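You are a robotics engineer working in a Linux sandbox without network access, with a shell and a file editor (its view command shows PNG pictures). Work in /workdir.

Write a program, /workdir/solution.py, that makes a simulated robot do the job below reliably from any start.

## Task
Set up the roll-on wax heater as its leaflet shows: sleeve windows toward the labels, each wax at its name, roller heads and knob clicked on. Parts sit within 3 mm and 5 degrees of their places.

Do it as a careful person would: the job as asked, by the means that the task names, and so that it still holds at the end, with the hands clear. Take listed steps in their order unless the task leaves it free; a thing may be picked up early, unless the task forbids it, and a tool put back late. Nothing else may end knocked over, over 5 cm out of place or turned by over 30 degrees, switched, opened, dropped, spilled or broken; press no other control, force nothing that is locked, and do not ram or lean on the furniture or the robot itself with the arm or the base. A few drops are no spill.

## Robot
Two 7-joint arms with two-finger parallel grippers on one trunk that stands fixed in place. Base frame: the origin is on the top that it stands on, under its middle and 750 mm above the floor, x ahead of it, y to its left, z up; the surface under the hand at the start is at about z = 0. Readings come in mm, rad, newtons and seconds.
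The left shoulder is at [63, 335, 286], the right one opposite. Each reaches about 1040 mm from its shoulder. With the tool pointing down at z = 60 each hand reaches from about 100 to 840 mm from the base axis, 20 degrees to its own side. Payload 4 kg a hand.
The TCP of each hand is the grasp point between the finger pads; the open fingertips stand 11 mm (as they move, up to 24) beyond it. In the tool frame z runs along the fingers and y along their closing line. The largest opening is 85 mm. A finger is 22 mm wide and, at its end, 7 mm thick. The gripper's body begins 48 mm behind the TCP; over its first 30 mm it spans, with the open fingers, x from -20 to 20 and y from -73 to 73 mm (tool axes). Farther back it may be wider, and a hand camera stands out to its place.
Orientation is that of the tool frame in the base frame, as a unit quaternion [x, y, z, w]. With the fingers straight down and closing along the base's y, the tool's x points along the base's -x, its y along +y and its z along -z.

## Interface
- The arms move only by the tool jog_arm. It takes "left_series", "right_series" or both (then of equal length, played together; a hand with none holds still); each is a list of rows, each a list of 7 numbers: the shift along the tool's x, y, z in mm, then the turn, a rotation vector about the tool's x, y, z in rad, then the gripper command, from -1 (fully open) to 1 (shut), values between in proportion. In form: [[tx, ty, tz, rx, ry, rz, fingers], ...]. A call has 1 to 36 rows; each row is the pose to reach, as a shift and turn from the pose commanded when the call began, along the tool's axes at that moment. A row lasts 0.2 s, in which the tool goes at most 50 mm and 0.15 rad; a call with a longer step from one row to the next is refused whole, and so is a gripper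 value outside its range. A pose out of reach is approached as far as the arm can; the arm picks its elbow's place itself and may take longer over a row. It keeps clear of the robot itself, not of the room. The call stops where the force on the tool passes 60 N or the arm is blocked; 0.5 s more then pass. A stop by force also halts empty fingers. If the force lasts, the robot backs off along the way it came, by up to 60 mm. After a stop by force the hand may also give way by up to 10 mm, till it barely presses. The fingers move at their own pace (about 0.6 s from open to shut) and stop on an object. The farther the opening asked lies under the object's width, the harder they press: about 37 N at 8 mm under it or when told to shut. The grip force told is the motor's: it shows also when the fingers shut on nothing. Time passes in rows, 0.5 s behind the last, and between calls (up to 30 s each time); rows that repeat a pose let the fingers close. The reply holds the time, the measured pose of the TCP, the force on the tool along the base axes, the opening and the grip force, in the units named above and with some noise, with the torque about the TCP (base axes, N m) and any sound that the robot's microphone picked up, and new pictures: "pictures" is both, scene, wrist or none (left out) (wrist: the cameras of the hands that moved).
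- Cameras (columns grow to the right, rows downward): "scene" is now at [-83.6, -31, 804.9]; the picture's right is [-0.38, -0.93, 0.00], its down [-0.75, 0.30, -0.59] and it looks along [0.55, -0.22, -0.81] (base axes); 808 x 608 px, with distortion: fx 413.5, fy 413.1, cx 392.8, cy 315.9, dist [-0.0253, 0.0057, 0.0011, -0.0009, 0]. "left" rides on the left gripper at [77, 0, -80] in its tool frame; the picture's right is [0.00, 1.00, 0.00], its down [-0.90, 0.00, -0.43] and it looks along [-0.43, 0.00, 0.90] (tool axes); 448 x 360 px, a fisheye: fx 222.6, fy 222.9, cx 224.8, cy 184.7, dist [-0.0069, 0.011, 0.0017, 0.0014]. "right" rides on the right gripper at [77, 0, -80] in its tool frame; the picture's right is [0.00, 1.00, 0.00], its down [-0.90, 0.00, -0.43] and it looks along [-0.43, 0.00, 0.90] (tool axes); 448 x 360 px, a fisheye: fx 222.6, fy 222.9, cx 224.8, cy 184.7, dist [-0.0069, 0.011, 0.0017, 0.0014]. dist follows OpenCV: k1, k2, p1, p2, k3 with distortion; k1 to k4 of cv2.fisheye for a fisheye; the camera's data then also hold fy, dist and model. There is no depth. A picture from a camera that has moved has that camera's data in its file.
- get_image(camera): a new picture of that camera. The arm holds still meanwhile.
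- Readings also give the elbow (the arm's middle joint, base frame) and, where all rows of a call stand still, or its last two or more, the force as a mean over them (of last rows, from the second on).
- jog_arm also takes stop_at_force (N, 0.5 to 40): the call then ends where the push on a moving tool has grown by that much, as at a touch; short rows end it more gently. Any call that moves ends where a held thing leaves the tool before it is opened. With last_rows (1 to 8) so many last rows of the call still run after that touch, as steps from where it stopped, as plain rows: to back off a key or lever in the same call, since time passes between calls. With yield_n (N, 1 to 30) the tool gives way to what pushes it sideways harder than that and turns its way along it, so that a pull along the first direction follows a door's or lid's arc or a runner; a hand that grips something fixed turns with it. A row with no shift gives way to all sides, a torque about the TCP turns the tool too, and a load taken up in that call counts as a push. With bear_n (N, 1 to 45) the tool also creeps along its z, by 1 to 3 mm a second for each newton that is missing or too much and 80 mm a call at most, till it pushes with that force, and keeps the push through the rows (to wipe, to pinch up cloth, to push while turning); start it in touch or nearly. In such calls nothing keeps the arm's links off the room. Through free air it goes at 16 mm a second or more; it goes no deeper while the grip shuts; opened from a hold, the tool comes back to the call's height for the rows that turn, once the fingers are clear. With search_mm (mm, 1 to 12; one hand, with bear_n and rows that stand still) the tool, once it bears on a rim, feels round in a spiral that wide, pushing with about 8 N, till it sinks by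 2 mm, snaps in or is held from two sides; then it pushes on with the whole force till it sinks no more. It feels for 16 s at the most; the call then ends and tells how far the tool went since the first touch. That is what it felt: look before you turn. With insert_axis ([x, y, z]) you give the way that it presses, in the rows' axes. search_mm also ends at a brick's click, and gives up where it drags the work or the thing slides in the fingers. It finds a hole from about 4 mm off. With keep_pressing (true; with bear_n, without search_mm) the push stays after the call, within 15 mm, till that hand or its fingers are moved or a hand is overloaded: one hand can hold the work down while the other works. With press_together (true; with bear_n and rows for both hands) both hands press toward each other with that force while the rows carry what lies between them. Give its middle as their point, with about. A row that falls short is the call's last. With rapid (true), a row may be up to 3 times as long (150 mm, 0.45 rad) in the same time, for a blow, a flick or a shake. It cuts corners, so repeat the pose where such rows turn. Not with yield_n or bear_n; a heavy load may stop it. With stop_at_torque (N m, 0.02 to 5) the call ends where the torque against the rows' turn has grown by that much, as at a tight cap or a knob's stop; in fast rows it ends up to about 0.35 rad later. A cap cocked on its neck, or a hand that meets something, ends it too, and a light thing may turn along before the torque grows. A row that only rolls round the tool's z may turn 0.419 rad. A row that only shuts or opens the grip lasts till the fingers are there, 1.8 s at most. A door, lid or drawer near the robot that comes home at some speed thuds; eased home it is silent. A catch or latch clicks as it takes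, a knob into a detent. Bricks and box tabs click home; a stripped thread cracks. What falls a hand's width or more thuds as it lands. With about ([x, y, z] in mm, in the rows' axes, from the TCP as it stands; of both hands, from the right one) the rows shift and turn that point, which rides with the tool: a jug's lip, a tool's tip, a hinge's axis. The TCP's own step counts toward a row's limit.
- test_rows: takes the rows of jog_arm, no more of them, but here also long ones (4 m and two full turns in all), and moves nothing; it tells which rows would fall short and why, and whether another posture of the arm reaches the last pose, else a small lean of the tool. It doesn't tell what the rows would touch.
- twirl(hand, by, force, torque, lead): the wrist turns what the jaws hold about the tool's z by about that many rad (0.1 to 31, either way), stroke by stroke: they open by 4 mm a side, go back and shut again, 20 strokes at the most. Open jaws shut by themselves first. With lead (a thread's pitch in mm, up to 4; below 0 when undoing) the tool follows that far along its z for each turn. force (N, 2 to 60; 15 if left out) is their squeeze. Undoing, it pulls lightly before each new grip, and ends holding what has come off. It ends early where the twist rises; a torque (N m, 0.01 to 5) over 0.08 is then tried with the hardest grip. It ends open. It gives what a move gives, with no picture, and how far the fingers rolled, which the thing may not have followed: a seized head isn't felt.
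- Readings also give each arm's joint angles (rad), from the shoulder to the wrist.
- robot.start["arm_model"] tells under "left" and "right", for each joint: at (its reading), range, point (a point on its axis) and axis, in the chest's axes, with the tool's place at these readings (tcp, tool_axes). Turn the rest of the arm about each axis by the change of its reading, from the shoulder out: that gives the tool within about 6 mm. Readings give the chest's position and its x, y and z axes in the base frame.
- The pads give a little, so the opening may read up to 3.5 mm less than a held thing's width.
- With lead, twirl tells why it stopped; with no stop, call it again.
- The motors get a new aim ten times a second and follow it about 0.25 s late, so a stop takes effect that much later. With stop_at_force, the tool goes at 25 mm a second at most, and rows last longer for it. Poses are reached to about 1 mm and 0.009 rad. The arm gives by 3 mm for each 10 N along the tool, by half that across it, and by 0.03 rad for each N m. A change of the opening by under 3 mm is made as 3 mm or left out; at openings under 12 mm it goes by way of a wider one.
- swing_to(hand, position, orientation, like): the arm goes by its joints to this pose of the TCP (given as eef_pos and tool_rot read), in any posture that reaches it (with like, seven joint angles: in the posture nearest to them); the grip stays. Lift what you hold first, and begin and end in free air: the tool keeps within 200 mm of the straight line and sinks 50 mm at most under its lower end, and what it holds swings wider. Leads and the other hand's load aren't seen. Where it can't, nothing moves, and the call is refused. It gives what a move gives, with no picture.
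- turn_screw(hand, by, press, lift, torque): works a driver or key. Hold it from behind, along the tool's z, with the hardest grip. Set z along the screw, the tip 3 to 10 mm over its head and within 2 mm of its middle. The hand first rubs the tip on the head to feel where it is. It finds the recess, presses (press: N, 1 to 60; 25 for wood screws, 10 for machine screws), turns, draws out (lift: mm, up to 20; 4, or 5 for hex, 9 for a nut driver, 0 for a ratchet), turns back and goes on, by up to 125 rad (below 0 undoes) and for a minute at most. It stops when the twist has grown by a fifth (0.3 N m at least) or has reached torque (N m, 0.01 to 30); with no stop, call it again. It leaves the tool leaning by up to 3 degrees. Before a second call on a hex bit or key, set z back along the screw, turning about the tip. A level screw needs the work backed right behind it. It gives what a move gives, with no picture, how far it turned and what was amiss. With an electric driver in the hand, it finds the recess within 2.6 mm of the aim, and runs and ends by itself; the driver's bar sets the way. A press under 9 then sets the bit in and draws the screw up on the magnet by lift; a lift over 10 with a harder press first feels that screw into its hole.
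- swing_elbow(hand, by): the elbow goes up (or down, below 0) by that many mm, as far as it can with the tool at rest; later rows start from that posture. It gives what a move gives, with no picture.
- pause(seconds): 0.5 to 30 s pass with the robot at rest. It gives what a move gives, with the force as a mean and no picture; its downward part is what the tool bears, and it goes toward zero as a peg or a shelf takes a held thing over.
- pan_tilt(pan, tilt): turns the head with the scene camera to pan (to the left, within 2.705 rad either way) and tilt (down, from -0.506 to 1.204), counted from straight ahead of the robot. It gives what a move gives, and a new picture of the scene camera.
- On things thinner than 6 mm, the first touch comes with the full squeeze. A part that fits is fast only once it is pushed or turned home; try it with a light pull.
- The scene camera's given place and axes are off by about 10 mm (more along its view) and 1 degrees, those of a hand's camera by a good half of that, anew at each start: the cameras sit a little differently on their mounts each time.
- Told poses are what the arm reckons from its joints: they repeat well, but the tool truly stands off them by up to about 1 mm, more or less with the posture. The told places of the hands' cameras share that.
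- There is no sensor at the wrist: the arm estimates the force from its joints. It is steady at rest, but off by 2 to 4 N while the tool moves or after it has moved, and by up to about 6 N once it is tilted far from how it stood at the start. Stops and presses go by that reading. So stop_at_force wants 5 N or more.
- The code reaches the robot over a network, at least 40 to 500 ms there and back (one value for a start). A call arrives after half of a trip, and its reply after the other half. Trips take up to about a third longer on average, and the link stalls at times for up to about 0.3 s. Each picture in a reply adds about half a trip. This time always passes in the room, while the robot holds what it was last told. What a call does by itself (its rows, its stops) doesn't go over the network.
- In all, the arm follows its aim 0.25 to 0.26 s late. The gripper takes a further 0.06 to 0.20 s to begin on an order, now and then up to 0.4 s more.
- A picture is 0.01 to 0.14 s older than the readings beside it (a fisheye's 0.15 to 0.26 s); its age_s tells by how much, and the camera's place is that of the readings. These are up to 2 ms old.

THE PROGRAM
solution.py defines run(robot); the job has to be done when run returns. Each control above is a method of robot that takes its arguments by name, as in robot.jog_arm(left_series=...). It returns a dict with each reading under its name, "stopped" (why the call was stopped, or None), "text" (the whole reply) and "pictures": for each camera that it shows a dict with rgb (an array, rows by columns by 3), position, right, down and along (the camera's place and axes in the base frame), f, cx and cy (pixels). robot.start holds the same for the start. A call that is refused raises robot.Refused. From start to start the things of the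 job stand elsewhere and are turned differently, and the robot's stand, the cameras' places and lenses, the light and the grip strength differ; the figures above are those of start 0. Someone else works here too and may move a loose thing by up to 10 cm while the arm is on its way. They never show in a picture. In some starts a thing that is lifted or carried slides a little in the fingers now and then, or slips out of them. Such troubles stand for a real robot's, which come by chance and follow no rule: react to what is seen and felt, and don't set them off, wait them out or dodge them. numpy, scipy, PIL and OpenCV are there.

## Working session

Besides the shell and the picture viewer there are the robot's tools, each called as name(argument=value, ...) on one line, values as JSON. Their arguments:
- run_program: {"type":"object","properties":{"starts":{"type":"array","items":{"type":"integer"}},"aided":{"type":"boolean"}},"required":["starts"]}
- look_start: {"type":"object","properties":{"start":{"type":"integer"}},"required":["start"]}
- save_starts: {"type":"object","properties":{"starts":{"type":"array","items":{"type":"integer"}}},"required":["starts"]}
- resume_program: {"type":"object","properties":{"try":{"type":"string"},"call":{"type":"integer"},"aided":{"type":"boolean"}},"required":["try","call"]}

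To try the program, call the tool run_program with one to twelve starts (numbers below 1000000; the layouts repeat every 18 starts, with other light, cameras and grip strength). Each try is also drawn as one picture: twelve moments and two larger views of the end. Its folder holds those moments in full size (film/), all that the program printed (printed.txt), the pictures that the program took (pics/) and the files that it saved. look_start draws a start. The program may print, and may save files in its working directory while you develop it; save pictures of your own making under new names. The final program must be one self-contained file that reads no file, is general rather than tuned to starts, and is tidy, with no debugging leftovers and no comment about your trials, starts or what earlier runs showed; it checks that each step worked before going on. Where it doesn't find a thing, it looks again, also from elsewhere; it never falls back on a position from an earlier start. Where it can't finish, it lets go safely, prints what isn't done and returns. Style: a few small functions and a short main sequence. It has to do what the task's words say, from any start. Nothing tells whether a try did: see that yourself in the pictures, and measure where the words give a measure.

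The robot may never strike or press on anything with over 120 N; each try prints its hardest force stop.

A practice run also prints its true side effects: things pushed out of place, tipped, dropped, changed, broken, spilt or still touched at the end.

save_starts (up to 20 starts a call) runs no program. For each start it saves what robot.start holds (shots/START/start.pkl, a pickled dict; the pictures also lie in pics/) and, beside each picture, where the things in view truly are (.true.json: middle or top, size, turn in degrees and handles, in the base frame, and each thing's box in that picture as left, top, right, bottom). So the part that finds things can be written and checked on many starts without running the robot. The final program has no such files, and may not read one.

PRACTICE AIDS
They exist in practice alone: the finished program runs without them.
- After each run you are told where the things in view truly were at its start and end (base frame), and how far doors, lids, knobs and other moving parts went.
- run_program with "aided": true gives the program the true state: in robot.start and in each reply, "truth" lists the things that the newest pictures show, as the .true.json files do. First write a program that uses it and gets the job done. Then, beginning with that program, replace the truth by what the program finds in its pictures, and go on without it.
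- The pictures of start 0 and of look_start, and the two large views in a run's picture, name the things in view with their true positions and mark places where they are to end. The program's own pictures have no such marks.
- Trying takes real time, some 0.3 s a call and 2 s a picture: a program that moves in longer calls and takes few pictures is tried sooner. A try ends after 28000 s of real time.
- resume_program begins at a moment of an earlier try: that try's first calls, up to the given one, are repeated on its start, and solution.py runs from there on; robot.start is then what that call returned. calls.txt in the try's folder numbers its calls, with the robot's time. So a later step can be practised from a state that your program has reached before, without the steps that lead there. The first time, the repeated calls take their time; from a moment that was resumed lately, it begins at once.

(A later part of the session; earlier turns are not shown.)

View /workdir/runs/036_start147/film.png

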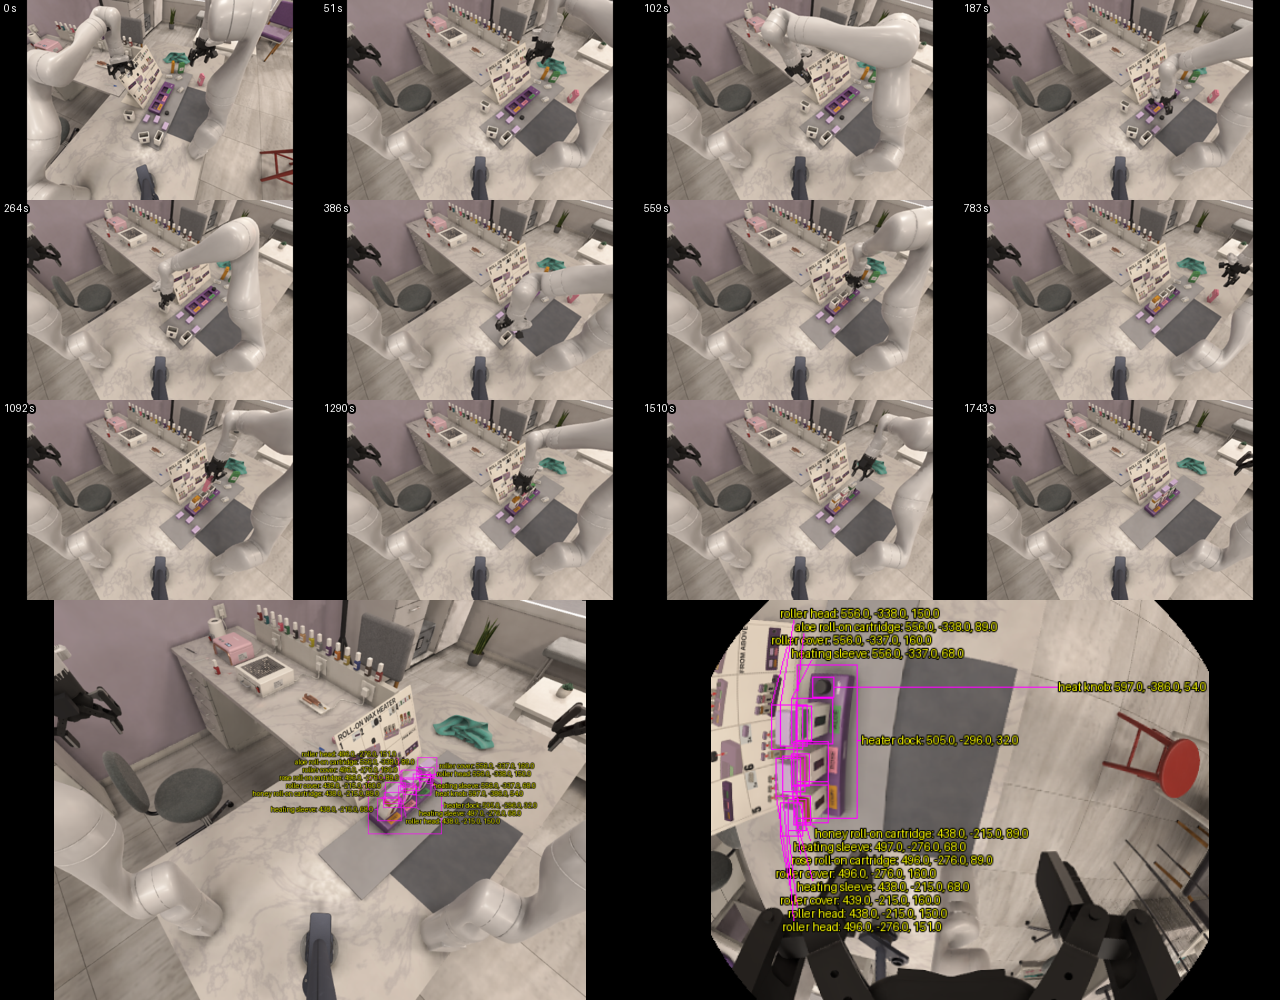

